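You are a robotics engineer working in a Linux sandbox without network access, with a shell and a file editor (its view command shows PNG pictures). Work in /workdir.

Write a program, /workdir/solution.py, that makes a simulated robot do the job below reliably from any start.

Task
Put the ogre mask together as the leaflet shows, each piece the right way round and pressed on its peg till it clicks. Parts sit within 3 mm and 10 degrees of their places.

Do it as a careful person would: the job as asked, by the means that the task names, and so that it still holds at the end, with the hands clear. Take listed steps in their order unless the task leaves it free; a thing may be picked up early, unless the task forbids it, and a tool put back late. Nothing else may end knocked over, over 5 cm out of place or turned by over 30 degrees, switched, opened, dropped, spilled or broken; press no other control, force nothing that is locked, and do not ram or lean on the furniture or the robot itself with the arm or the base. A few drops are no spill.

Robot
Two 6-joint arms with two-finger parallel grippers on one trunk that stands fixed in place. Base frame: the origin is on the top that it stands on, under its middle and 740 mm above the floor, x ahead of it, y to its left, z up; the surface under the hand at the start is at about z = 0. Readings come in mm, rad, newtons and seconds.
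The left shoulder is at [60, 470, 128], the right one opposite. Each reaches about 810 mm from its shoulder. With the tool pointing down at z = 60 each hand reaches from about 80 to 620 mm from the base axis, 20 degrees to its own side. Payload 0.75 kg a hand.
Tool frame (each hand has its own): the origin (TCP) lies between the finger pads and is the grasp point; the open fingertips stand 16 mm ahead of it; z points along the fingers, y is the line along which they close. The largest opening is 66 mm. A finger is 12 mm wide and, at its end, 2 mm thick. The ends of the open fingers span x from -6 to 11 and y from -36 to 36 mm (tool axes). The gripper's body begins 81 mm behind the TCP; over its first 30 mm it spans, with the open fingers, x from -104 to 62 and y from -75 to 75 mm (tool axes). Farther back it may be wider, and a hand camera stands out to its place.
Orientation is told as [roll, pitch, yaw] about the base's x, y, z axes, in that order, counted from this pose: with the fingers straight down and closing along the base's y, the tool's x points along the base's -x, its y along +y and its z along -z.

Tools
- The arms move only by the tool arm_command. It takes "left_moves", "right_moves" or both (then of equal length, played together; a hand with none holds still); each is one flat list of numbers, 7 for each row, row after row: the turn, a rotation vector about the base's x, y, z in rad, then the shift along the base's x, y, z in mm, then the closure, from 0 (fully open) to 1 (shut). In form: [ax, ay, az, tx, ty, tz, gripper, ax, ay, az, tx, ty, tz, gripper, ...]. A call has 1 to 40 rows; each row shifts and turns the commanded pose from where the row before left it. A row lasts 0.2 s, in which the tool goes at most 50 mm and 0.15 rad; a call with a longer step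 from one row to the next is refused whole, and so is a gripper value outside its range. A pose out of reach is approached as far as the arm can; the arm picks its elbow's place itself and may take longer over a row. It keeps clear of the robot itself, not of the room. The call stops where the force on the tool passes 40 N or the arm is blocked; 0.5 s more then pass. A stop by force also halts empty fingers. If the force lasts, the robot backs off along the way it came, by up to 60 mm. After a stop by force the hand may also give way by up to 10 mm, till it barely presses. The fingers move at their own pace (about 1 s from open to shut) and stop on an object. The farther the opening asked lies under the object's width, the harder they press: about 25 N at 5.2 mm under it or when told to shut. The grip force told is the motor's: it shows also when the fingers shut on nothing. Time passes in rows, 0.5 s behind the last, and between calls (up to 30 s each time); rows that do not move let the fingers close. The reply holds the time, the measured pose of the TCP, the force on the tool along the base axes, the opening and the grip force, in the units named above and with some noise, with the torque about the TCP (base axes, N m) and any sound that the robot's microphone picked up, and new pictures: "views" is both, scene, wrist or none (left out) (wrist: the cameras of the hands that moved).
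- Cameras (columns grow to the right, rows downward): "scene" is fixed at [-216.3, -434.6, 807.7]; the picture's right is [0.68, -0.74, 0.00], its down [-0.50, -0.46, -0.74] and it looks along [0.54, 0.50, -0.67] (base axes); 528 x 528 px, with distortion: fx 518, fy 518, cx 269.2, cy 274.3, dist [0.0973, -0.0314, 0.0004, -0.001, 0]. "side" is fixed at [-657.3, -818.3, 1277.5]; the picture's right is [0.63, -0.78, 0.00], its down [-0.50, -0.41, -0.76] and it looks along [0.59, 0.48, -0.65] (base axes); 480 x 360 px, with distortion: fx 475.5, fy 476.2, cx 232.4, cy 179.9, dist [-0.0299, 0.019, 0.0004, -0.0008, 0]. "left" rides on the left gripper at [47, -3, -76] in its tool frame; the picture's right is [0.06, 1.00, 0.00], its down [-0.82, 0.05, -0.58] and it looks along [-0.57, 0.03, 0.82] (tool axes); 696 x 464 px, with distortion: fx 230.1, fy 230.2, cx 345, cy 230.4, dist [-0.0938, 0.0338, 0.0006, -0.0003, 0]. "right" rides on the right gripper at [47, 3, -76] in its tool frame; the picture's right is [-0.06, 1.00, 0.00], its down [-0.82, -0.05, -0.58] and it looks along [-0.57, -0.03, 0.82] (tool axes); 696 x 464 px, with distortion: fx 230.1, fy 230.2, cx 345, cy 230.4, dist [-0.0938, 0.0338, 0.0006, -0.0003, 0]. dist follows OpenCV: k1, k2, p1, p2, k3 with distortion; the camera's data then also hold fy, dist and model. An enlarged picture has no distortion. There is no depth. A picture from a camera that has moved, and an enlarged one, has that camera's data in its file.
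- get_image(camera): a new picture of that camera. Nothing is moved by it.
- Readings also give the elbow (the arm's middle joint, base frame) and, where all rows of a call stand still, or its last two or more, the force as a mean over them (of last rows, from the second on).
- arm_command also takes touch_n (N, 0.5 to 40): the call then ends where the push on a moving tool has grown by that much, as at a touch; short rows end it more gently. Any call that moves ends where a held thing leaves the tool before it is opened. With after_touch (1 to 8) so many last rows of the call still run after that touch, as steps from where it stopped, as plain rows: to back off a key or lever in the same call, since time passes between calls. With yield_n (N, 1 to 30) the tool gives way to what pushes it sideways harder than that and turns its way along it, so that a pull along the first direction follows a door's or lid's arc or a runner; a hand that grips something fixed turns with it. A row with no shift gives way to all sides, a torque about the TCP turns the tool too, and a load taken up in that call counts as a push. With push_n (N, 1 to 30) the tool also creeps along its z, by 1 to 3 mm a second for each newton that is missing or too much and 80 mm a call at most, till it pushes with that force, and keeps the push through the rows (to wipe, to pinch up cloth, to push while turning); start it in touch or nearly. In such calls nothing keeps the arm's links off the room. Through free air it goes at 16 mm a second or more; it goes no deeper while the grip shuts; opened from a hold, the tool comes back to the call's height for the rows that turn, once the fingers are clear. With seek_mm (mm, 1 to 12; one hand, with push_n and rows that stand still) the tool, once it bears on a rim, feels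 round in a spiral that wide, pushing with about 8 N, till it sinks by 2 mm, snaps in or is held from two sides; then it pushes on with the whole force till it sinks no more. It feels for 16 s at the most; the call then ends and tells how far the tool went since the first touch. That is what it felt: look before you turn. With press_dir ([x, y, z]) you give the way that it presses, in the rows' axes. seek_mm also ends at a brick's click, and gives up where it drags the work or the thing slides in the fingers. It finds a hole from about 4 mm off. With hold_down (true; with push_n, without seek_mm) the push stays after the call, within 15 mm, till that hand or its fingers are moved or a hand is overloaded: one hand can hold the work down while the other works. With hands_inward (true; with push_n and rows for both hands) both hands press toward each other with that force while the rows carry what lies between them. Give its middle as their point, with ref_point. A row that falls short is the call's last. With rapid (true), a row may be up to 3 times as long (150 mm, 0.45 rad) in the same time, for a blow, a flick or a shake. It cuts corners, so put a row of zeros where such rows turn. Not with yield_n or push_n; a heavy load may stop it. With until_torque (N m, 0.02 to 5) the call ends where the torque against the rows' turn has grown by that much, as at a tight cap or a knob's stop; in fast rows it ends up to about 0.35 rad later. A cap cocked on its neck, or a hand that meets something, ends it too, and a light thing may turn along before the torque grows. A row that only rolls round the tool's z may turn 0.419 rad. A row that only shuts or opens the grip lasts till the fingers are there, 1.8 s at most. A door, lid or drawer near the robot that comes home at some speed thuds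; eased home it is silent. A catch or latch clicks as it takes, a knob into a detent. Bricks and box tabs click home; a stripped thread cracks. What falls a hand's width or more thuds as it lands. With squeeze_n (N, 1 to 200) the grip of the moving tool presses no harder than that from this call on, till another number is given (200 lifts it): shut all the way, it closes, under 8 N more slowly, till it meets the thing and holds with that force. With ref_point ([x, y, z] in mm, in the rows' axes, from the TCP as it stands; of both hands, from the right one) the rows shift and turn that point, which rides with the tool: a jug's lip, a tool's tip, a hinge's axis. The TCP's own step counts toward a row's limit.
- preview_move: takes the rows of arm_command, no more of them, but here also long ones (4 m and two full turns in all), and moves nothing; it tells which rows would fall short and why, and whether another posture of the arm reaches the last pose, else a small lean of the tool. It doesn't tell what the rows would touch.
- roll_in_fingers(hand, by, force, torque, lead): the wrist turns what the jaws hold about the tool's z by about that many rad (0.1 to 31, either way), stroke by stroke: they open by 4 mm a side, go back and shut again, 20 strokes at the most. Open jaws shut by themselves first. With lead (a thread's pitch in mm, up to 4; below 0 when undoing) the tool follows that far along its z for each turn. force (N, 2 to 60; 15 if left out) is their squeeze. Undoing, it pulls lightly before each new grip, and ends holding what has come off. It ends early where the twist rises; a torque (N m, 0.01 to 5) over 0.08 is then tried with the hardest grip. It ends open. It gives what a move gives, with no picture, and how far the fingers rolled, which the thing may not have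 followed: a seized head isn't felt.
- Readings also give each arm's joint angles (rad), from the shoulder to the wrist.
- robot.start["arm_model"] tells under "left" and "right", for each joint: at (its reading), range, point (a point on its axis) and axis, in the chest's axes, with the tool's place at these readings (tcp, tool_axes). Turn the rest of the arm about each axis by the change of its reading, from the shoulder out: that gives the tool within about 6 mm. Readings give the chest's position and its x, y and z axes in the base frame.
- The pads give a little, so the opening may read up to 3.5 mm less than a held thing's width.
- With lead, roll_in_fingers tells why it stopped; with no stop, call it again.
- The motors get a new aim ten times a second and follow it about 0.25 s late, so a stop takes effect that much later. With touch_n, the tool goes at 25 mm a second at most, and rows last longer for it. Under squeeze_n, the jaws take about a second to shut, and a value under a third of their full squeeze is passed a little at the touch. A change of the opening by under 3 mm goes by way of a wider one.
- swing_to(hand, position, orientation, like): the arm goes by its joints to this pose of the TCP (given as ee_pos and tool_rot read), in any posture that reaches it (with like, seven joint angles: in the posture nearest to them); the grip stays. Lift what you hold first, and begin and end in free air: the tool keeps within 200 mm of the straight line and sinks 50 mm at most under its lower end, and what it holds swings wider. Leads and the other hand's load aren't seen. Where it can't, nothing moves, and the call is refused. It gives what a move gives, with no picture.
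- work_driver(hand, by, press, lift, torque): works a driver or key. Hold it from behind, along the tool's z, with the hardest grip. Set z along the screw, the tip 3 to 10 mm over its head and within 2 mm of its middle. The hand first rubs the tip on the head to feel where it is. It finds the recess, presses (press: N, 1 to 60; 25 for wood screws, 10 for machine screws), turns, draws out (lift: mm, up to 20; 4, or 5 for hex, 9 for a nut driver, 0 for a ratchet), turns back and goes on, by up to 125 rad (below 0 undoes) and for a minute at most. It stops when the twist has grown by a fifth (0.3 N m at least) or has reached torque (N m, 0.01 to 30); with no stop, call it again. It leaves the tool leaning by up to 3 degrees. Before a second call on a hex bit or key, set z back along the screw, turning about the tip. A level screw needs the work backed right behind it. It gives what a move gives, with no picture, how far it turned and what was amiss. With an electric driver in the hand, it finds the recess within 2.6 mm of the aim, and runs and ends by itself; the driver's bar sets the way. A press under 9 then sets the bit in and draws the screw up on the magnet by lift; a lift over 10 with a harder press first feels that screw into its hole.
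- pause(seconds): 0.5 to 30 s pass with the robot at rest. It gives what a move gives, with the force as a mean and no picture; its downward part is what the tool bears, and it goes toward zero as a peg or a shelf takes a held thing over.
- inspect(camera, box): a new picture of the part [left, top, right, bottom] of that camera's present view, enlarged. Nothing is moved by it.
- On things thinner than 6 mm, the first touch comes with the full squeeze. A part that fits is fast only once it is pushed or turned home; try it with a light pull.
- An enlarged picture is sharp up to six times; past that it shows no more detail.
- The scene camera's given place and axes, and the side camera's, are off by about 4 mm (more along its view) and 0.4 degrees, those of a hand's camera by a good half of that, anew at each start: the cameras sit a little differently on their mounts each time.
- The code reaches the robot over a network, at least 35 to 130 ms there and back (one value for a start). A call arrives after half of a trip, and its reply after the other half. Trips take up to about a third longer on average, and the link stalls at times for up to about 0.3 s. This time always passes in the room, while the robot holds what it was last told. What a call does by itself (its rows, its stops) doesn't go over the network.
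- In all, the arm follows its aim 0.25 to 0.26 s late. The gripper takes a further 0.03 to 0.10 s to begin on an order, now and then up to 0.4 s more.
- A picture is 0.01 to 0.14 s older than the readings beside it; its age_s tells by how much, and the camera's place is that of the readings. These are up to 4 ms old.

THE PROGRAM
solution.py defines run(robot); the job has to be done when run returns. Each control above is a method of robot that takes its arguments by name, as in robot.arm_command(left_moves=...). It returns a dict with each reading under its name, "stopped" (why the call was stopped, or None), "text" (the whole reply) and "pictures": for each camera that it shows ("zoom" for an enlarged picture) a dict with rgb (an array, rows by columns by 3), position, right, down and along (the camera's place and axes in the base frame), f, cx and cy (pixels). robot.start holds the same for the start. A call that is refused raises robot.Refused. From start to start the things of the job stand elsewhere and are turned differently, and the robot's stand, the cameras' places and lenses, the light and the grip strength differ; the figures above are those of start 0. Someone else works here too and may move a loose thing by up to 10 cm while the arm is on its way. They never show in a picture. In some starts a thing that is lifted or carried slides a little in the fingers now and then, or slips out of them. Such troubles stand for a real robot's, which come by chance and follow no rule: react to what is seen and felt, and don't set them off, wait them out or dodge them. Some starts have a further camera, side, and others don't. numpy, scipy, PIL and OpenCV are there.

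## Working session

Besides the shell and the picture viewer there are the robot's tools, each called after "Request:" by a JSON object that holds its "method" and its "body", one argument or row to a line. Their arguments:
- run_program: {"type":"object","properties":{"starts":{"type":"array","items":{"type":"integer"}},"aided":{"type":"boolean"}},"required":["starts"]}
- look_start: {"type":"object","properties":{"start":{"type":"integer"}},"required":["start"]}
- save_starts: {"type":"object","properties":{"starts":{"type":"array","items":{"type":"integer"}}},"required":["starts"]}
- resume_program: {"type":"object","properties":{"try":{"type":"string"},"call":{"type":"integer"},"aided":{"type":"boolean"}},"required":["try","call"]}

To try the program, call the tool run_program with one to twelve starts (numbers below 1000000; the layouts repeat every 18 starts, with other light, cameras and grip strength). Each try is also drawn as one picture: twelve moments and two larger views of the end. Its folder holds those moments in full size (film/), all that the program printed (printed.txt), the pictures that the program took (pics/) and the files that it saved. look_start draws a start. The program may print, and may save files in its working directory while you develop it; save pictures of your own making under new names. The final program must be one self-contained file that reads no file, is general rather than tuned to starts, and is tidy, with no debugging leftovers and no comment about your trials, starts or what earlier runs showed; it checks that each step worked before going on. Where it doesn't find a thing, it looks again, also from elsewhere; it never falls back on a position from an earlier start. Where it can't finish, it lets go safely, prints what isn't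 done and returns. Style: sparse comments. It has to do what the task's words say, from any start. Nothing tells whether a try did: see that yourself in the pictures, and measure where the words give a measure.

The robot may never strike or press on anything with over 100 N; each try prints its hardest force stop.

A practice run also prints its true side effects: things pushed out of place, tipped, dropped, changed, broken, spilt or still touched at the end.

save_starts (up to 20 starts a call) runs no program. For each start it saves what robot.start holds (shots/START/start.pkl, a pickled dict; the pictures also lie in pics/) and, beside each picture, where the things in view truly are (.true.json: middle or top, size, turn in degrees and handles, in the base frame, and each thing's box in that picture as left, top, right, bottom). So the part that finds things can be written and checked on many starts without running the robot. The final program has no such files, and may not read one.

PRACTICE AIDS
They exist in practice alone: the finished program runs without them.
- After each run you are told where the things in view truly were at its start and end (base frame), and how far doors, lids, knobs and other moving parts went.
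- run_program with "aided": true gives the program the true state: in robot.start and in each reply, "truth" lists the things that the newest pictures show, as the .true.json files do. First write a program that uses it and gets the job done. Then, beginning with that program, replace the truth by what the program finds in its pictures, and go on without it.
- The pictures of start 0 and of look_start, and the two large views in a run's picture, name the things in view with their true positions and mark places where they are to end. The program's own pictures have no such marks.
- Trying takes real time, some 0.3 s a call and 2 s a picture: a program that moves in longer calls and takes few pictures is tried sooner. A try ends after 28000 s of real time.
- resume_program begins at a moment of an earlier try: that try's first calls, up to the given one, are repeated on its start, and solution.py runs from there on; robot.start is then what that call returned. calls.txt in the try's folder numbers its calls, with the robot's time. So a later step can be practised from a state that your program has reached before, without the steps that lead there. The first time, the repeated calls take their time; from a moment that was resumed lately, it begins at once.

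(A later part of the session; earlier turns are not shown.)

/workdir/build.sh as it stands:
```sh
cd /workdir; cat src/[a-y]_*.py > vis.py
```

```bash
cd /workdir && cat sv.py; cat src/b_models.py | sed -n 55,157p; nproc; ls v/study*; bash build.sh
```

```text
from sd import *
import sys
I=[]
for a in sys.argv[1:]:
    run,i=a.split(':'); run='025_start'+run if len(run)<3 else run
    E=next(E for E in studies(run) if E[-1]['i']>=int(i)-1); r=[]
    for e in (E+E)[:4]:
        v=view_of(run,e['i']); s,arm=scene_of(e); m=PIECES[e['name']]
        odd=evidence(v,e['wood'],[m.colour]+[k[0] for k in m.marks],inv(arm.eye())@e['mask'],s.cover_known(arm,v))
        r.append((np.uint8(v.rgb),np.uint8(np.dstack([odd*127+127]*3))))
    I+=[r[0][0],r[0][1],r[1][0],r[1][1],r[2][0],r[2][1],r[3][0],r[3][1]]
sheet(I,8,w=232)
def fill(image, uv, colour, line=cv2.LINE_8):
    cv2.fillPoly(image, [np.round(np.clip(uv, -1e5, 1e5) * 16).astype(np.int32)], colour, line, 4)


class Model:
    """An upright body with a rounded, painted top. Marks are (colour, line, width),
    filled where the width is 0, and are painted on both sides of the y axis. It looks
    the same after a turn by `period`, which is 0 for a round one."""
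    SCALE = 8

    def __init__(self, colour, outline, wall, top, rounding, marks=(), ridge=None, period=2 * np.pi):
        self.colour, self.outline, self.marks, self.period = colour, outline, marks, period
        self.wall, self.top, self.rounding, self.ridge = wall, top, rounding, ridge
        self.radius = norm(outline).max()
        self.rim, self.outward = resample(outline, 1.2, True)
        self.span = int(self.radius) + 10
        size = 2 * self.span * self.SCALE + 1
        inside = np.zeros((size, size), np.uint8)
        fill(inside, self.texel(outline), 1)
        self.depth = np.maximum(cv2.distanceTransform(inside, cv2.DIST_L2, 5) - 1, 0) / self.SCALE
        texture = np.full((size, size, 3), colour, np.uint8)
        edges = []
        for paint, line, width in marks:
            for side in (1, -1) if abs(line[:, 0].min() + line[:, 0].max()) > 0.1 else (1,):
                uv = self.texel(line * (side, 1))
                if width:
                    cv2.polylines(texture, [np.round(uv * 16).astype(np.int32)], False, paint,
                                  max(1, round(width * self.SCALE) - 1), cv2.LINE_AA, 4)
                else:
                    fill(texture, uv, paint)
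                edges.append(np.hstack(resample(line * (side, 1), 1.5, not width)))
        self.edges = np.vstack(edges) if edges else np.zeros((0, 4))
        self.texture = texture
        self.blurred = {}

    @cached_property
    def underside(self):
        """The flat base with the socket. Except on the round pieces, it bears the top's marks."""
        hollow = tuple(int(0.45 * value) for value in self.colour)
        marks = [*self.marks, (hollow, oblong(0, 0, 7.35, 3.85), 0)]
        return Model(self.colour, self.outline, 0, 0, 1, marks if self.period else [(hollow, 0.365 * self.outline, 0)])

    def texel(self, xy):
        return (xy + self.span) * self.SCALE

    def height(self, xy):
        slope = 1 if self.ridge is None else np.interp(xy[..., 1], *self.ridge.T)
        inset = np.minimum(lookup(self.depth, self.texel(xy)) / self.rounding, 1)
        return slope * (self.wall + (self.top - self.wall) * np.sqrt(1 - (1 - inset) ** 2))

    def surface(self, xy):
        return np.concatenate([xy, self.height(xy)[..., None]], -1)

    def paint(self, xy, blur):
        if blur not in self.blurred:
            self.blurred[blur] = cv2.GaussianBlur(self.texture, (0, 0), blur * self.SCALE)
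        return lookup(self.blurred[blur], self.texel(xy)).astype(np.float32)

    def corners(self):
        low, high = self.outline.min(0), self.outline.max(0)
        return np.array([(x, y, z) for x in (low[0], high[0]) for y in (low[1], high[1]) for z in (0, self.top)])

    def rings(self):
        """The body as level rings of points, from its foot up."""
        insets = self.rounding * np.array([0, 0.03, 0.08, 0.15, 0.25, 0.4, 0.6, 0.85])
        xy = self.rim - insets[:, None, None] * self.outward
        stray = lookup(self.depth, self.texel(xy)) < 0.4 * insets[:, None] - 0.1
        upper = self.surface(np.where(stray[..., None], self.rim, xy))
        return np.concatenate([[np.c_[self.rim, np.zeros(len(self.rim))]], upper])


class Mask(Model):
    """The blank. Its origin is the foot of the nose's peg; y runs to the forehead."""

    def __init__(self, outline, ear, skin, marks):
        grounds = [(RED, ear, 0), (BLACK, outline, 0)]
        super().__init__(WOOD, outline, 0, 0, 1, grounds + [(RED, skin, 0)] + marks)
        self.skin = skin
        rounded = lookup(self.depth, self.texel(self.edges[None, :, :2]))[0] < 5
        on_ear = (abs(self.edges[:, 0]) > 78) & (abs(self.edges[:, 0]) < 103) & (abs(self.edges[:, 1] - 8) < 8)
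        self.edges = self.edges[~rounded | on_ear]

    def height(self, xy):
        return np.where(abs(xy[..., 0]) > 76, EAR_LEVEL, 0.0)


FACE_Z, EAR_LEVEL, PEG_HEIGHT = 30.0, -15.6, 8.0
FLAT_PEGS = [(0, 0, 0), (0, 87.9, 0), (0, -38, 0), (0, -72.1, 0), (36, 57, 0), (89.8, 8, EAR_LEVEL)]
EYE_PEG = (34.1, 26, 0)

MASK = Mask(
    whole(path(0, 109, 40, 106, 55, 101, 67, 88, 74, 50, 75, 10, 72, -30, 62, -65, 46, -89, 24, -104, 0, -107)),
    path(89, 50, 103, 44, 109, 28, 109, -8, 103, -25, 89, -31, 75, -25, 71, 10, 75, 44),
    whole(path(0, 72.2, 30.4, 71.8, 46.5, 67.9, 58, 59.9, 65.9, 46.6, 68.4, 29, 75.4, 19.1, 72.4, -29.2, 62.9, -38.1,
               56.7, -54.6, 48.2, -68.4, 36.1, -81.3, 22.7, -88.6, 0, -90.5)),
    [(PALE, oblong(x, y, 11.2, 6.15), 0) for x, y, _ in FLAT_PEGS]
    + [(PALE, oval(*EYE_PEG[:2], 10), 0), (GOLD, oval(0, 62.05, 3.6), 0),
       (BLACK, spiral(46, -8.15, 114, 12.47, 1.53, 601), 0.9),
       (BLACK, path(7.9, 51.9, 4.5, 45.6, 3.2, 41.4, 2.1, 36.1), 0.9),
       (BLACK, path(22.6, 7.7, 27.9, 6, 33.5, 5.3, 39.7, 6.5, 52, 11.9), 0.9)]
    + [(PALE, spiral(x, y, a, 4.55, 0.5, 610), 0.7) for x, y, a in [
        (59.9, 67.85, -156), (66.9, 49.9, -123), (56.85, -62.7, 17), (46.8, -76.9, 170), (36, -87.9, -101),
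        (21.9, -96, 180), (7.95, -97.9, 101)]])
2
v/study_024_start27.pkl
v/study_024_start28.pkl
v/study_024_start29.pkl
v/study_024_start30.pkl
v/study_025_start31.pkl
v/study_025_start32.pkl
v/study_025_start33.pkl
v/study_025_start34.pkl
v/study_025_start35.pkl
v/study_025_start37.pkl
```

```bash
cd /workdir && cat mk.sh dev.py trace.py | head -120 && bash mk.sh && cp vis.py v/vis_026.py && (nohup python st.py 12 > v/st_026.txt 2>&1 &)
```

```text
cd /workdir; cat src/[a-y]_*.py > vis.py; cat src/[a-y]_*.py dev.py ${1:-trace.py} > solution.py; python3 -c "import solution"


import pickle, time
class Logged:
    def __init__(s, robot):
        s.r = robot; s.start = robot.start; s.Refused = robot.Refused; s.log = []; s.tag = ''; s.keep('start', {}, robot.start)
    def keep(s, name, kw, r):
        d = {k: v for k, v in r.items() if k != 'pictures'}
        d['pictures'] = {c: {**{a: b for a, b in p.items() if a != 'rgb'}, 'jpg': cv2.imencode('.jpg', p['rgb'], [1, 95, cv2.IMWRITE_JPEG_SAMPLING_FACTOR, cv2.IMWRITE_JPEG_SAMPLING_FACTOR_444])[1]} for c, p in r.get('pictures', {}).items()}
        d['tag'] = s.tag; d['call'] = name; d['kw'] = kw; s.log.append(d); return r
    def __getattr__(s, name):
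        return lambda **kw: s.keep(name, kw, getattr(s.r, name)(**kw))
    def save(s): pickle.dump(s.log, open('log.pkl', 'wb'))
np.set_printoptions(precision=2, suppress=True, linewidth=200)
NM = {'carved nose': 'nose', 'round eye': 'eye', 'gilt diadem': 'diadem', 'fanged mouth': 'mouth', 'brow jewel': 'jewel', 'ogre mask': 'mask'}
import traceback
OUT=[]; DEPTH=[0]; ROB=[None]; N=[0]; LASTFIT=[None]
def fmt(x):
    if isinstance(x,np.ndarray) and x.shape==(4,4): return f'<{x[0,3]:.1f} {x[1,3]:.1f} {x[2,3]:.1f} | '+' '.join(f'{v:.1f}' for v in np.degrees(np.r_[lean_of(x)[:2],yaw_of(x)]))+'>'
    if isinstance(x,Arm): return x.side[0].upper()
    if isinstance(x,Thing): return x.name+fmt(x.place())
    if isinstance(x,Fit): return f'fit({x.share:.2f},{x.count:.0f})'
    if isinstance(x,(View,Job,cKDTree)) or callable(x): return ''
    if isinstance(x,(float,np.floating)): return f'{x:.2f}'
    if isinstance(x,np.ndarray): return str(x.round(2))
    if isinstance(x,(tuple,list)): return '('+' '.join(fmt(v) for v in x[:4])+')'
    return str(x)
def note(s):
    OUT.append(f'{len(ROB[0].log):4d} '+' '*DEPTH[0]+s)
    with open('trace.txt','a') as f: f.write(OUT[-1]+'\n')
def traced(cls,name,after=None,enter=False):
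    f=getattr(cls,name)
    def g(*a,**k):
        head=name+' '+' '.join(s for s in map(fmt,a) if s); n=len(ROB[0].log)
        if enter: note('> '+head); DEPTH[0]+=1
        try: r=f(*a,**k)
        except Setback as e:
            if enter: DEPTH[0]-=1
            note(f'!! {name}: {e}'); raise
        if enter: DEPTH[0]-=1
        if not enter or after: note(('< '+name if enter else head)+f' -> {fmt(r)} [{len(ROB[0].log)-n}] '+(after(*a) if after else ''))
        return r
    setattr(cls,name,g)
def overlay(view,model,place,im,col):
    if not isinstance(model,Model): return
    P=[model.surface(model.edges[None,:,:2])[0]] if len(model.edges) else []
    if model is not MASK: P.append(silhouette(model,view,place)[0])
    for u in view.pixel(carry(place,np.vstack(P))):
        if view.shows(u): cv2.circle(im,tuple(np.round(u*16).astype(int)),12,col,-1,cv2.LINE_AA,4)
_fit=fit_bodies
def fit_bodies(bodies,view,guess,slack,steps):
    f=_fit(bodies,view,guess,slack,steps); LASTFIT[0]=f
    ROB[0].log[view.index].setdefault('fits',[]).append(([(next((n for n,m in PIECES.items() if m is b[0]),'mask' if b[0] is MASK else None),b[1]) for b in bodies],guess,f.place,f.share,f.count))
    return f
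_init=View.__init__
def init(s,p): _init(s,p); s.index=len(ROB[0].log)-1
View.__init__=init
lf=lambda *a: fmt(LASTFIT[0])
for n in ('fetch','mount','bring_near','pick','put_down','recover','press','calibrate','find_mask','look_round','move_stray','retrieve','set_aside','review'): traced(Job,n,enter=True)
def true_of(name,near=None):
    for d in ROB[0].log[::-1][:6]:
        T=d.get('truth') or []; T=T.get('things',[]) if isinstance(T,dict) else T
        T=[t for t in T if NM.get(t['name'],t['name'])==name and 'centre' in t]
        if T: return ' true '+' '.join(f"{t['centre']} yaw {t.get('yaw')} tilt {t.get('tilt')}" for t in T)
    return ''
traced(Job,'find_stray',lambda s,n,*a: true_of(n),enter=True); traced(Job,'odd_spot'); traced(Job,'take',lambda s,a,*r: f'w {a.width}')
traced(Job,'study',lambda s,a,n,*r: true_of(n),enter=True)
_far=fit_all_round
def fit_all_round(model,looks,place,k):
    s,p=_far(model,looks,place,k)
    if k==[1]: note(f'all round {s:.2f} tilt {np.degrees(tilt_of(p)):.0f} mid {carry(p,model.corners().mean(0)).round(1)}')
    return s,p
traced(Job,'search_mask',lambda s,*a: lf()+fmt(s.mask)); traced(Job,'see_mask',lambda s,*a: lf()+fmt(s.mask))
traced(Job,'see_piece',lambda s,a,p,r: lf()+fmt(p)); traced(Job,'spot_pieces',lambda s,*a:' '.join(f'{p.name[:4]}({p.place()[0,3]:.0f},{p.place()[1,3]:.0f})' for p in s.loose))
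traced(Job,'offset',lambda s,a,v,e: lf()+fmt(inv(s.mask.place()@e[1])@a.eye()@LASTFIT[0].place))
traced(Arm,'push',lambda a,t,f: f'snaps {a.snaps} free {a.free_load:.1f} '+fmt(inv(t)@a.grip()@a.hold))
traced(Job,'see_both',lambda s,a: a.held+' rel '+fmt(inv(s.mask.place()@pose(STEPS[len(s.mounted)][1]))@a.grip()@a.hold))
traced(Arm,'see_held',lambda a,*v: lf()+f' w {a.width} grasp '+fmt(inv(a.hold))); traced(Arm,'find_fingers',lambda a: lf()+str(a.knows_fingers))
traced(Arm,'descend',lambda a,t,*r: fmt(inv(t)@a.grip()@a.hold))
_note=Drive.note
def dn(s,r):
    _note(s,r)
    if r.get('stopped') or r.get('heard') or 'out of reach' in r.get('text',''): note(f'** {s.side} {r.get("stopped")} heard={r.get("heard")} '+' '.join(l for l in r['text'].split('\n') if 'out of reach' in l)[:200])
Drive.note=dn
_persist=Job.persist
def persist(s,*a): JOB[0]=s; return _persist(s,*a)
Job.persist=persist; JOB=[None]
_run=run
def run(robot):
    ROB[0]=robot=Logged(robot); t0=time.process_time()
    try: _run(robot)
    except Exception: note(traceback.format_exc()); print(traceback.format_exc()[-600:])
    finally:
        robot.save(); open('trace.txt','w').write('\n'.join(OUT)+'\n')
        bad=[l.split('!!')[1].strip() for i,l in enumerate(OUT) if '!!' in l and '!!' not in OUT[i-1]]
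        print(f'cpu {time.process_time()-t0:.0f}', 'mounted', len(JOB[0].mounted), 'setbacks', len(bad), [b[:70] for b in bad[:4]])
```

Request:
{"method": "run_program", "body": {
  "starts": [38,39,40,41,42,43]
}}

```text
start 38: the program ran to its end; ended at 986 s after 701 calls; force stops 0; side effects: none; picture: runs/026_start38/film.png
truly, at the start (base frame, mm): ogre mask middle [272.0, -91.0, 19.0], turned -91.0 degrees; carved nose middle [254.0, 169.0, 15.0], turned 137.0 degrees; round eye middle [497.0, 210.0, 10.0], turned 62.0 degrees; round eye middle [109.0, 160.0, 10.0], turned -30.0 degrees; gilt diadem middle [454.0, 112.0, 12.0], turned -93.0 degrees; eyebrow middle [101.0, 30.0, 8.0], turned 4.0 degrees; eyebrow middle [295.0, 267.0, 8.0], turned 100.0 degrees; fanged mouth middle [100.0, 291.0, 8.0], turned 8.0 degrees; moustache middle [384.0, 211.0, 8.0], turned -106.0 degrees; ear ornament middle [587.0, 302.0, 10.0], turned -158.0 degrees; ear ornament middle [221.0, 353.0, 10.0], turned 144.0 degrees; brow jewel middle [428.0, 313.0, 8.0], turned -178.0 degrees; leaflet middle [596.0, -143.0, 133.0], turned -99.0 degrees; desk fan speed dial middle [575.0, 714.0, 202.0], turned to 0.0 degrees (shut 0.0, open 120.0); desk fan middle [644.0, 703.0, 355.0], turned -99.0 degrees; desk fan vanes middle [603.0, 710.0, 420.0], turned to 0.0 degrees (shut 0.0, open 180.0)
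truly, at the end (base frame, mm): ogre mask middle [270.0, -93.0, 19.0], turned -91.0 degrees; carved nose middle [271.0, -93.0, 45.0], turned -92.0 degrees; round eye middle [295.0, -60.0, 40.0], turned 30.0 degrees; round eye middle [294.0, -128.0, 40.0], turned -33.0 degrees; gilt diadem middle [366.0, -96.0, 42.0], turned -92.0 degrees; eyebrow middle [325.0, -131.0, 38.0], turned -91.0 degrees; eyebrow middle [326.0, -59.0, 38.0], turned -92.0 degrees; fanged mouth middle [197.0, -91.0, 38.0], turned -91.0 degrees; moustache middle [231.0, -92.0, 38.0], turned -92.0 degrees; ear ornament middle [274.0, -183.0, 24.0], turned 89.0 degrees; ear ornament middle [279.0, -3.0, 24.0], turned 89.0 degrees; brow jewel middle [360.0, -95.0, 53.0], turned -176.0 degrees; enamel tin middle [553.0, -534.0, 26.0], turned -99.0 degrees; leaflet middle [596.0, -143.0, 133.0], turned -99.0 degrees; enamel tin middle [621.0, -489.0, 26.0], turned -99.0 degrees; enamel tin middle [535.0, -642.0, 26.0], turned -99.0 degrees
truly, parts that move: desk fan speed dial turns from 0 (shut) to 120 (open) degrees: 0 at the start, 0 to 0 on the way, 0 at the end; desk fan vanes turns from 0 (shut) to 180 (open) degrees: 0 at the start, 0 to 0 on the way, 0 at the end
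The mask is put together.
cpu 92 mounted 11 setbacks 0 []

start 39: the program ran to its end; ended at 944 s after 710 calls; force stops 0; side effects: none; picture: runs/026_start39/film.png
truly, at the start (base frame, mm): ogre mask middle [235.0, -130.0, 19.0], turned -95.0 degrees; carved nose middle [287.0, 99.0, 15.0], turned -78.0 degrees; round eye middle [292.0, 313.0, 10.0], turned -12.0 degrees; round eye middle [137.0, 99.0, 10.0], turned -122.0 degrees; gilt diadem middle [429.0, 80.0, 12.0], turned -85.0 degrees; eyebrow middle [179.0, 293.0, 8.0], turned 166.0 degrees; eyebrow middle [183.0, 152.0, 8.0], turned -82.0 degrees; fanged mouth middle [281.0, 191.0, 8.0], turned 43.0 degrees; moustache middle [408.0, 271.0, 8.0], turned 127.0 degrees; ear ornament middle [472.0, 351.0, 10.0], turned 50.0 degrees; ear ornament middle [537.0, 177.0, 10.0], turned 2.0 degrees; brow jewel middle [272.0, 267.0, 8.0], turned 43.0 degrees; leaflet middle [583.0, -159.0, 133.0], turned -99.0 degrees
truly, at the end (base frame, mm): ogre mask middle [232.0, -131.0, 19.0], turned -95.0 degrees; carved nose middle [233.0, -131.0, 45.0], turned -95.0 degrees; round eye middle [259.0, -99.0, 40.0], turned -19.0 degrees; round eye middle [253.0, -167.0, 40.0], turned -158.0 degrees; gilt diadem middle [327.0, -140.0, 42.0], turned -95.0 degrees; eyebrow middle [290.0, -100.0, 38.0], turned -96.0 degrees; eyebrow middle [284.0, -172.0, 38.0], turned -96.0 degrees; fanged mouth middle [159.0, -124.0, 38.0], turned -95.0 degrees; moustache middle [193.0, -127.0, 38.0], turned -95.0 degrees; ear ornament middle [247.0, -42.0, 24.0], turned -95.0 degrees; ear ornament middle [230.0, -221.0, 24.0], turned -93.0 degrees; brow jewel middle [321.0, -139.0, 53.0], turned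 36.0 degrees; leaflet middle [583.0, -159.0, 133.0], turned -99.0 degrees; enamel tin middle [518.0, -569.0, 26.0], turned -99.0 degrees; enamel tin middle [586.0, -525.0, 26.0], turned -99.0 degrees; enamel tin middle [500.0, -678.0, 26.0], turned -99.0 degrees
truly, parts that move: desk fan speed dial turns from 0 (shut) to 120 (open) degrees: 0 at the start, 0 to 0 on the way, 0 at the end
The mask is put together.
cpu 91 mounted 11 setbacks 0 []

start 40: the program ran to its end; ended at 1063 s after 767 calls; force stops 0; side effects: none; picture: runs/026_start40/film.png
truly, at the start (base frame, mm): ogre mask middle [308.0, -72.0, 19.0], turned -107.0 degrees; carved nose middle [330.0, 110.0, 15.0], turned -110.0 degrees; round eye middle [234.0, 150.0, 10.0], turned -152.0 degrees; round eye middle [487.0, 318.0, 10.0], turned 86.0 degrees; gilt diadem middle [640.0, 320.0, 12.0], turned -36.0 degrees; eyebrow middle [216.0, 300.0, 8.0], turned 140.0 degrees; eyebrow middle [114.0, 151.0, 8.0], turned -80.0 degrees; fanged mouth middle [97.0, 300.0, 8.0], turned 140.0 degrees; moustache middle [357.0, 207.0, 8.0], turned 133.0 degrees; ear ornament middle [464.0, 133.0, 10.0], turned -26.0 degrees; ear ornament middle [518.0, 197.0, 10.0], turned 72.0 degrees; brow jewel middle [262.0, 193.0, 8.0], turned -134.0 degrees; leaflet middle [597.0, -132.0, 133.0], turned -101.0 degrees
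truly, at the end (base frame, mm): ogre mask middle [307.0, -77.0, 19.0], turned -107.0 degrees; carved nose middle [307.0, -77.0, 45.0], turned -107.0 degrees; round eye middle [320.0, -116.0, 40.0], turned -167.0 degrees; round eye middle [340.0, -51.0, 40.0], turned 69.0 degrees; gilt diadem middle [398.0, -105.0, 42.0], turned -107.0 degrees; eyebrow middle [370.0, -59.0, 38.0], turned -108.0 degrees; eyebrow middle [349.0, -127.0, 38.0], turned -107.0 degrees; fanged mouth middle [236.0, -55.0, 38.0], turned -107.0 degrees; moustache middle [269.0, -65.0, 38.0], turned -107.0 degrees; ear ornament middle [286.0, -165.0, 24.0], turned -108.0 degrees; ear ornament middle [339.0, 7.0, 24.0], turned -106.0 degrees; brow jewel middle [392.0, -103.0, 53.0], turned -153.0 degrees; enamel tin middle [553.0, -534.0, 26.0], turned -99.0 degrees; leaflet middle [597.0, -132.0, 133.0], turned -101.0 degrees; enamel tin middle [621.0, -489.0, 26.0], turned -99.0 degrees; enamel tin middle [535.0, -642.0, 26.0], turned -99.0 degrees
The mask is put together.
cpu 94 mounted 11 setbacks 0 []

start 41: the program ran to its end; ended at 938 s after 675 calls; force stops 0; side effects: none; picture: runs/026_start41/film.png
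truly, at the start (base frame, mm): ogre mask middle [275.0, -103.0, 19.0], turned -110.0 degrees; carved nose middle [220.0, 71.0, 15.0], turned -115.0 degrees; round eye middle [73.0, 70.0, 10.0], turned -167.0 degrees; round eye middle [138.0, 81.0, 10.0], turned -141.0 degrees; gilt diadem middle [429.0, 68.0, 12.0], turned -100.0 degrees; eyebrow middle [196.0, 322.0, 8.0], turned 112.0 degrees; eyebrow middle [529.0, 142.0, 8.0], turned 110.0 degrees; fanged mouth middle [73.0, 157.0, 8.0], turned -117.0 degrees; moustache middle [369.0, 214.0, 8.0], turned 20.0 degrees; ear ornament middle [108.0, 288.0, 10.0], turned 90.0 degrees; ear ornament middle [365.0, 336.0, 10.0], turned -146.0 degrees; brow jewel middle [599.0, 222.0, 8.0], turned 68.0 degrees; leaflet middle [583.0, -159.0, 133.0], turned -99.0 degrees; desk fan speed dial middle [539.0, 679.0, 202.0], turned to 0.0 degrees (shut 0.0, open 120.0); desk fan middle [608.0, 667.0, 355.0], turned -99.0 degrees; desk fan vanes middle [567.0, 674.0, 420.0], turned to 0.0 degrees (shut 0.0, open 180.0)
truly, at the end (base frame, mm): ogre mask middle [273.0, -105.0, 19.0], turned -110.0 degrees; carved nose middle [273.0, -106.0, 45.0], turned -110.0 degrees; round eye middle [307.0, -82.0, 40.0], turned -127.0 degrees; round eye middle [284.0, -146.0, 40.0], turned 170.0 degrees; gilt diadem middle [362.0, -138.0, 42.0], turned -110.0 degrees; eyebrow middle [337.0, -90.0, 38.0], turned -111.0 degrees; eyebrow middle [312.0, -158.0, 38.0], turned -110.0 degrees; fanged mouth middle [204.0, -80.0, 38.0], turned -110.0 degrees; moustache middle [235.0, -92.0, 38.0], turned -111.0 degrees; ear ornament middle [247.0, -192.0, 24.0], turned -110.0 degrees; ear ornament middle [309.0, -23.0, 24.0], turned 70.0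 degrees; brow jewel middle [356.0, -136.0, 53.0], turned 50.0 degrees; leaflet middle [583.0, -159.0, 133.0], turned -99.0 degrees; enamel tin middle [518.0, -569.0, 26.0], turned -99.0 degrees; desk fan speed dial middle [539.0, 679.0, 202.0], turned to 0.0 degrees (shut 0.0, open 120.0); enamel tin middle [500.0, -678.0, 26.0], turned -99.0 degrees
truly, parts that move: desk fan speed dial turns from 0 (shut) to 120 (open) degrees: 0 at the start, 0 to 0 on the way, 0 at the end; desk fan vanes turns from 0 (shut) to 180 (open) degrees: 0 at the start, 0 to 0 on the way, 0 at the end
The mask is put together.
cpu 89 mounted 11 setbacks 1 ['see_piece: the eyebrow is not where it was']

start 42: the program ran to its end; ended at 1035 s after 714 calls; force stops 0; side effects: none; picture: runs/026_start42/film.png
truly, at the start (base frame, mm): ogre mask middle [270.0, -124.0, 19.0], turned -111.0 degrees; carved nose middle [580.0, 238.0, 15.0], turned -82.0 degrees; round eye middle [204.0, 250.0, 10.0], turned 173.0 degrees; gilt diadem middle [458.0, 106.0, 12.0], turned 75.0 degrees; eyebrow middle [144.0, 34.0, 8.0], turned -161.0 degrees; eyebrow middle [510.0, 200.0, 8.0], turned 108.0 degrees; fanged mouth middle [231.0, 174.0, 8.0], turned -163.0 degrees; moustache middle [355.0, 157.0, 8.0], turned -106.0 degrees; ear ornament middle [95.0, 134.0, 10.0], turned -81.0 degrees; ear ornament middle [407.0, 289.0, 10.0], turned 18.0 degrees; brow jewel middle [329.0, 241.0, 8.0], turned -136.0 degrees; leaflet middle [583.0, -159.0, 133.0], turned -99.0 degrees; desk fan speed dial middle [539.0, 679.0, 202.0], turned to 0.0 degrees (shut 0.0, open 120.0); desk fan middle [608.0, 667.0, 355.0], turned -99.0 degrees; desk fan vanes middle [567.0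, 674.0, 420.0], turned to 0.0 degrees (shut 0.0, open 180.0)
truly, at the end (base frame, mm): ogre mask middle [268.0, -126.0, 19.0], turned -112.0 degrees; carved nose middle [269.0, -126.0, 45.0], turned -112.0 degrees; round eye middle [278.0, -167.0, 40.0], turned 153.0 degrees; round eye middle [303.0, -104.0, 40.0], turned 46.0 degrees; gilt diadem middle [357.0, -162.0, 42.0], turned -112.0 degrees; eyebrow middle [306.0, -180.0, 38.0], turned -112.0 degrees; eyebrow middle [333.0, -113.0, 38.0], turned -113.0 degrees; fanged mouth middle [200.0, -99.0, 38.0], turned -112.0 degrees; moustache middle [231.0, -111.0, 38.0], turned -112.0 degrees; ear ornament middle [240.0, -212.0, 24.0], turned -111.0 degrees; ear ornament middle [308.0, -45.0, 24.0], turned -110.0 degrees; brow jewel middle [351.0, -160.0, 53.0], turned -156.0 degrees; leaflet middle [583.0, -159.0, 133.0], turned -99.0 degrees; enamel tin middle [518.0, -569.0, 26.0], turned -99.0 degrees; desk fan speed dial middle [539.0, 679.0, 202.0], turned to 0.0 degrees (shut 0.0, open 120.0); enamel tin middle [500.0, -678.0, 26.0], turned -99.0 degrees
truly, parts that move: desk fan speed dial turns from 0 (shut) to 120 (open) degrees: 0 at the start, 0 to 0 on the way, 0 at the end; desk fan vanes turns from 0 (shut) to 180 (open) degrees: 0 at the start, 0 to 0 on the way, 0 at the end
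The mask is put together.
cpu 97 mounted 11 setbacks 1 ['see_piece: the moustache is not where it was']

start 43: the program ran to its end; ended at 951 s after 709 calls; force stops 0; side effects: none; picture: runs/026_start43/film.png
truly, at the start (base frame, mm): ogre mask middle [247.0, -144.0, 19.0], turned -106.0 degrees; carved nose middle [362.0, 16.0, 15.0], turned -96.0 degrees; round eye middle [135.0, 31.0, 10.0], turned 117.0 degrees; round eye middle [259.0, 239.0, 10.0], turned 94.0 degrees; gilt diadem middle [437.0, 106.0, 12.0], turned -133.0 degrees; eyebrow middle [169.0, 181.0, 8.0], turned -7.0 degrees; eyebrow middle [340.0, 323.0, 8.0], turned -145.0 degrees; fanged mouth middle [171.0, 292.0, 8.0], turned -9.0 degrees; moustache middle [292.0, 142.0, 8.0], turned 20.0 degrees; ear ornament middle [381.0, 219.0, 10.0], turned -107.0 degrees; ear ornament middle [526.0, 212.0, 10.0], turned -100.0 degrees; brow jewel middle [121.0, 98.0, 8.0], turned -85.0 degrees; leaflet middle [583.0, -159.0, 133.0], turned -99.0 degrees
truly, at the end (base frame, mm): ogre mask middle [244.0, -146.0, 19.0], turned -106.0 degrees; carved nose middle [245.0, -146.0, 45.0], turned -106.0 degrees; round eye middle [258.0, -185.0, 40.0], turned 71.0 degrees; round eye middle [277.0, -120.0, 40.0], turned 79.0 degrees; gilt diadem middle [336.0, -172.0, 42.0], turned -106.0 degrees; eyebrow middle [287.0, -195.0, 38.0], turned -106.0 degrees; eyebrow middle [307.0, -126.0, 38.0], turned -107.0 degrees; fanged mouth middle [173.0, -126.0, 38.0], turned -106.0 degrees; moustache middle [206.0, -135.0, 38.0], turned -106.0 degrees; ear ornament middle [275.0, -61.0, 24.0], turned -106.0 degrees; ear ornament middle [225.0, -234.0, 24.0], turned -104.0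 degrees; brow jewel middle [330.0, -170.0, 53.0], turned -99.0 degrees; enamel tin middle [518.0, -569.0, 26.0], turned -99.0 degrees; leaflet middle [583.0, -159.0, 133.0], turned -99.0 degrees; enamel tin middle [586.0, -525.0, 26.0], turned -99.0 degrees; enamel tin middle [500.0, -678.0, 26.0], turned -99.0 degrees
truly, parts that move: desk fan speed dial turns from 0 (shut) to 120 (open) degrees: 0 at the start, 0 to 0 on the way, 0 at the end
The mask is put together.
cpu 92 mounted 11 setbacks 0 []
```

```bash
cd /workdir && ls runs/026_start38 | head -20; cat stats.py | head -40; cat v/st_026.txt | grep -c . ; grep BAD v/st_026.txt
```

```text
calls.txt
film
film.png
log.pkl
pics
printed.txt
solution.py
trace.txt
import sys,re,numpy as np,collections,glob
np.set_printoptions(precision=1,suppress=True,linewidth=150)
runs=sorted(r for p in sys.argv[1:] for r in glob.glob(f'runs/{p}*'))
S=collections.defaultdict(list); J=collections.defaultdict(list); P=collections.Counter(); OFF=collections.defaultdict(list); pops=[]; PR=collections.Counter()
num=lambda s: np.array(re.findall(r'-?\d+\.\d+',s),float)
for run in runs:
    T=open(run+'/trace.txt').read().split('\n'); name=None; pressing=False
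    for i,l in enumerate(T):
        if '> mount' in l: name=l.split('> mount ')[1].split(' <')[0]; pressing=False; P[name]+=1
        if '> press' in l: pressing=True; PR[name]+=1
        if 'pop' in l or ('**' in l and 'None heard=snap' not in l): pops.append((run[5:],name,l.strip()[:90]))
        if ' push R' in l and not pressing:
            snap='snap' in T[i-1] and '**' in T[i-1]; nxt=[t for t in T[i+1:i+5] if 'see_both' in t]
            if nxt and ' rel ' in nxt[0]:
                r=num(nxt[0].split(' rel ')[1]); (S if snap or np.linalg.norm(r[:3])<4.7 else J)[name].append(r)
        if ' offset R' in l and 'None' not in l: OFF[name].append(num(l.split(')<')[-1]))
for n in P:
    a=np.array(S[n]); j=np.array(J[n]).reshape(-1,6)
    print(f'{n:13s} mounts {P[n]} on {len(a)} jams {len(j)} press {PR[n]} rel',a.mean(0),'sd',a.std(0),'off',np.mean(OFF[n],0)[:3] if OFF[n] else '',len(OFF[n]),'jam z',np.sort(j[:,2])[:6])
for p in pops: print(p)
157
BAD start28 12 eyebrow true 0 got None n6 t7 0.63/24 0.54/152 0.41/130 0.40/42
BAD start28 13 moustache true 159 got None n16 t10 0.53/57 0.51/124 0.31/114 0.29/112
BAD start28 15 moustache true 180 got None n12 t9 0.34/131 0.31/66 0.30/46 0.28/104
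BAD start28 17 moustache true 90 got None n14 t11 0.41/83 0.39/98 0.31/113 0.28/56
BAD start30 3 eye true None got 179 n16 t9 0.99/179 0.86/169 0.70/162 0.68/110
BAD start30 38 eyebrow true 180 got None n8 t8 0.45/133 0.41/43 0.39/113 0.38/70
BAD start30 41 eyebrow true 0 got None n8 t8 0.51/138 0.47/41 0.41/34 0.38/62
BAD start30 43 mouth true 90 got None n2 t6 0.34/113 0.26/64
BAD start31 0 nose true 90 got None n2 t6 0.23/90 0.19/87
BAD start31 3 nose true 90 got None n2 t5 0.26/93 0.19/85
BAD start31 6 nose true 90 got None n2 t6 0.29/93 0.19/83
BAD start31 9 nose true 90 got None n4 t8 0.31/99 0.24/94 0.20/88 0.20/94
BAD start31 22 ear ornament true 87 got None n4 t8 0.19/86 0.19/86 0.15/99 0.15/98
BAD start31 23 ear ornament true 87 got None n4 t7 0.13/100 0.12/81 0.12/102 0.10/80
BAD start33 14 moustache true 35 got None n2 t6 0.44/57 0.35/116
BAD start33 15 moustache true 35 got None n16 t10 0.19/54 0.18/134 0.18/67 0.15/50
BAD start33 16 moustache true 35 got None n4 t8 0.24/76 0.22/77 0.20/96 0.20/95
BAD start34 2 diadem true 9 got None n8 t11 0.40/112 0.38/69 0.34/77 0.33/118
BAD start34 3 diadem true 9 got None n16 t13 0.33/64 0.31/117 0.21/67 0.18/100
BAD start34 6 eyebrow true 33 got None n14 t8 0.49/64 0.48/116 0.40/156 0.38/10
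BAD start34 7 eyebrow true 33 got None n12 t8 0.47/54 0.35/148 0.35/56 0.35/61
BAD start34 8 eyebrow true 33 got None n14 t8 0.50/60 0.47/118 0.42/46 0.40/132
BAD start34 9 eyebrow true 33 got None n14 t8 0.48/162 0.46/53 0.44/127 0.41/58
BAD start34 10 eyebrow true 33 got None n10 t8 0.46/120 0.40/167 0.38/50 0.36/131
BAD start34 11 eyebrow true 33 got None n14 t8 0.50/64 0.46/71 0.45/114 0.43/119
BAD start34 12 eyebrow true 33 got None n12 t8 0.45/119 0.37/56 0.36/30 0.35/160
BAD start35 3 moustache true 179 got None n12 t10 0.40/105 0.37/63 0.36/107 0.33/87
BAD start35 4 moustache true 179 got None n4 t8 0.45/49 0.44/50 0.43/129 0.41/130
BAD start35 10 moustache true 179 got None n10 t9 0.40/82 0.34/65 0.34/91 0.31/112
BAD start35 12 moustache true 90 got None n6 t9 0.36/70 0.33/82 0.31/93 0.29/99
BAD start35 15 ear ornament true 92 got None n8 t8 0.40/93 0.33/75 0.29/103 0.23/110
BAD start35 16 ear ornament true 92 got None n12 t8 0.43/94 0.39/92 0.34/77 0.26/104
BAD start35 20 ear ornament true 180 got None n8 t8 0.51/167 0.48/10 0.47/11 0.38/161
BAD start37 5 moustache true 0 got None n2 t6 0.34/105 0.32/49
BAD start37 9 moustache true 0 got None n2 t6 0.45/128 0.36/50
BAD start37 12 moustache true 0 got None n2 t6 0.37/122 0.32/55
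BAD start37 14 moustache true 0 got None n6 t8 0.45/54 0.41/60 0.33/118 0.31/129
```

View /workdir/runs/026_start42/film.png

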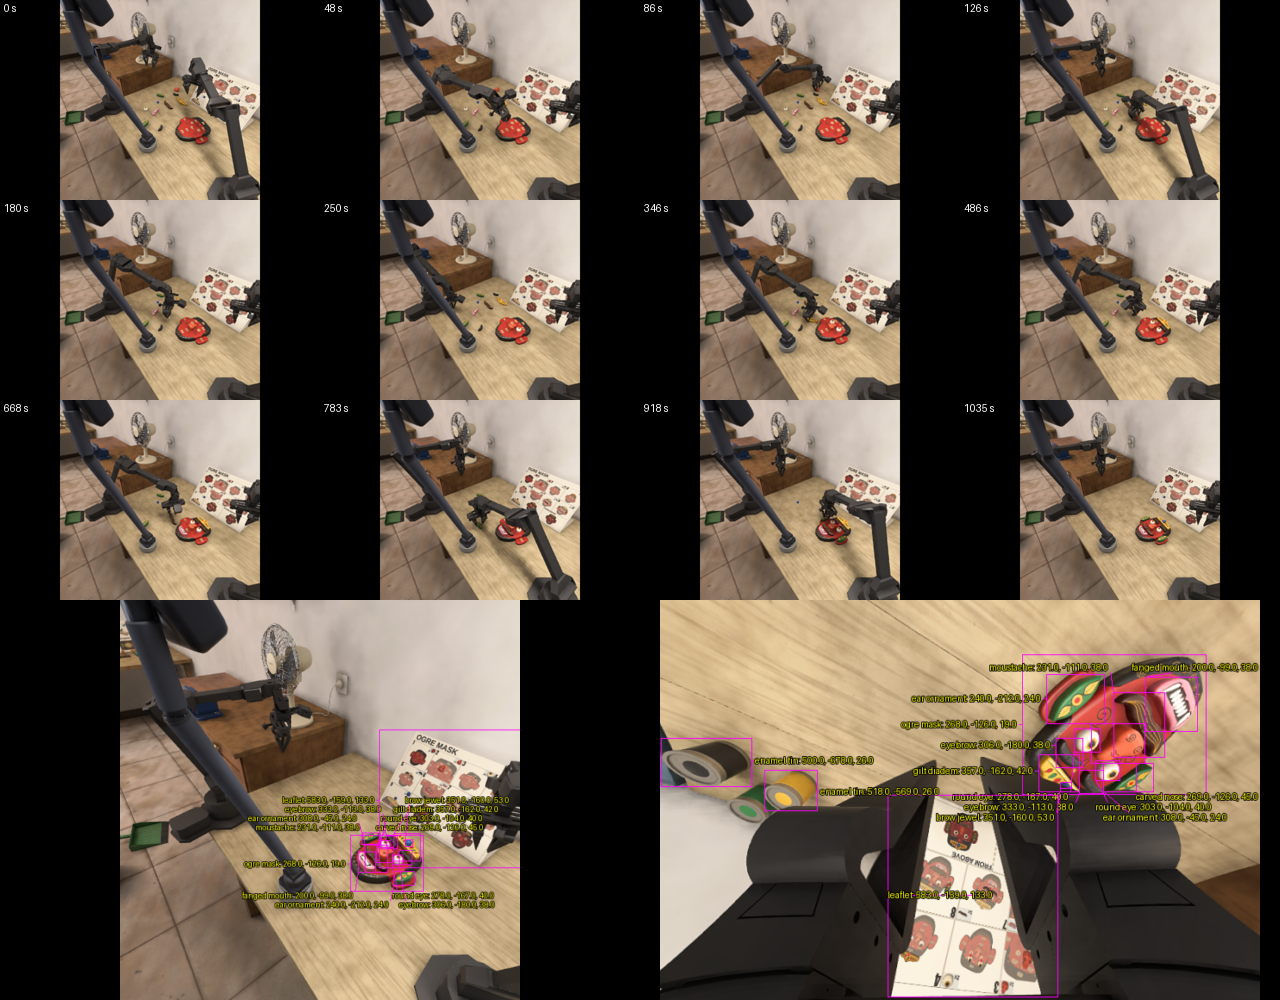

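```bash
cd /workdir && cat ed.py && sed -n 1,54p src/b_models.py && sed -n 92,110p src/a_head.py; grep -n "^[A-Z, ]* = (" src/b_models.py; rm -rf v/src_026; cp -r src v/src_026
```

```text
def sub(f,a,b):
    f=F.get(f,f); s=open(f).read(); assert s.count(a)==1,(f,a[:60],s.count(a)); open(f,'w').write(s.replace(a,b))
def between(f,a,b,new):
    f=F.get(f,f); s=open(f).read(); i=s.index(a); j=s.index(b,i) if b else len(s); open(f,'w').write(s[:i]+new+s[j:])
import glob
F={p[4].upper():p for p in glob.glob('src/*.py')}
# ---------------------------------------------------------------- models

WOOD, PALE, RED, BLACK = (160, 135, 90), (205, 175, 120), (190, 55, 45), (50, 44, 40)
GOLD, WHITE, GREEN, BLUE = (205, 150, 45), (225, 215, 190), (58, 104, 53), (48, 73, 122)
ORANGE, PINK, BROWN, IVORY = (225, 90, 48), (230, 134, 130), (74, 53, 40), (215, 199, 163)


def path(*numbers):
    return np.array(numbers, float).reshape(-1, 2)


def whole(half):
    """The closed outline of which this is the right half, from the top down."""
    return np.vstack([half, half[-2:0:-1] * (-1, 1)])


def oval(x, y, a, b=None, n=32):
    t = (np.arange(n) + 0.5) * 2 * np.pi / n
    return np.c_[x + a * np.sin(t), y + (b or a) * np.cos(t)]


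def oblong(x, y, a, b):
    return path(a, b, a, -b, -a, -b, -a, b) + (x, y)


def spiral(x, y, start, outer, inner, sweep):
    t = np.linspace(0, 1, 60)
    angle, radius = np.radians(start + sweep * t), outer + (inner - outer) * t
    return np.c_[x + radius * np.cos(angle), y + radius * np.sin(angle)]


def leaf(x0, y0, x1, y1, width):
    along = np.array([x1 - x0, y1 - y0])
    half = whole(path(0, 1, 0.8, 0.63, 1, 0.44, 1, 0.34, 0.77, 0.2, 0, 0))
    return (x0, y0) + half[:, 1:] * along + half[:, :1] * width * unit(along[::-1] * (1, -1))


def resample(line, step, closed):
    """Points at even steps along a line, with their left-hand normals."""
    line = np.vstack([line, line[:1]]) if closed else line
    run = np.r_[0, np.cumsum(norm(np.diff(line, axis=0)))]
    count = max(2, int(round(run[-1] / step)))
    at = lambda s: np.c_[np.interp(s, run, line[:, 0]), np.interp(s, run, line[:, 1])]
    s = (np.arange(count) + 0.5) * run[-1] / count
    return at(s), unit(at(s + 0.2) - at(s - 0.2))[:, ::-1] * (-1, 1)


def lookup(image, uv):
    """Bilinear values of an image at points (..., 2); 0 outside it."""
    grid = uv.reshape(-1, uv.shape[-2], 2).astype(np.float32)
    values = cv2.remap(image, grid, None, cv2.INTER_LINEAR)
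    return values.reshape(uv.shape[:-1] + image.shape[2:])


3:WOOD, PALE, RED, BLACK = (160, 135, 90), (205, 175, 120), (190, 55, 45), (50, 44, 40)
4:GOLD, WHITE, GREEN, BLUE = (205, 150, 45), (225, 215, 190), (58, 104, 53), (48, 73, 122)
5:ORANGE, PINK, BROWN, IVORY = (225, 90, 48), (230, 134, 130), (74, 53, 40), (215, 199, 163)
```

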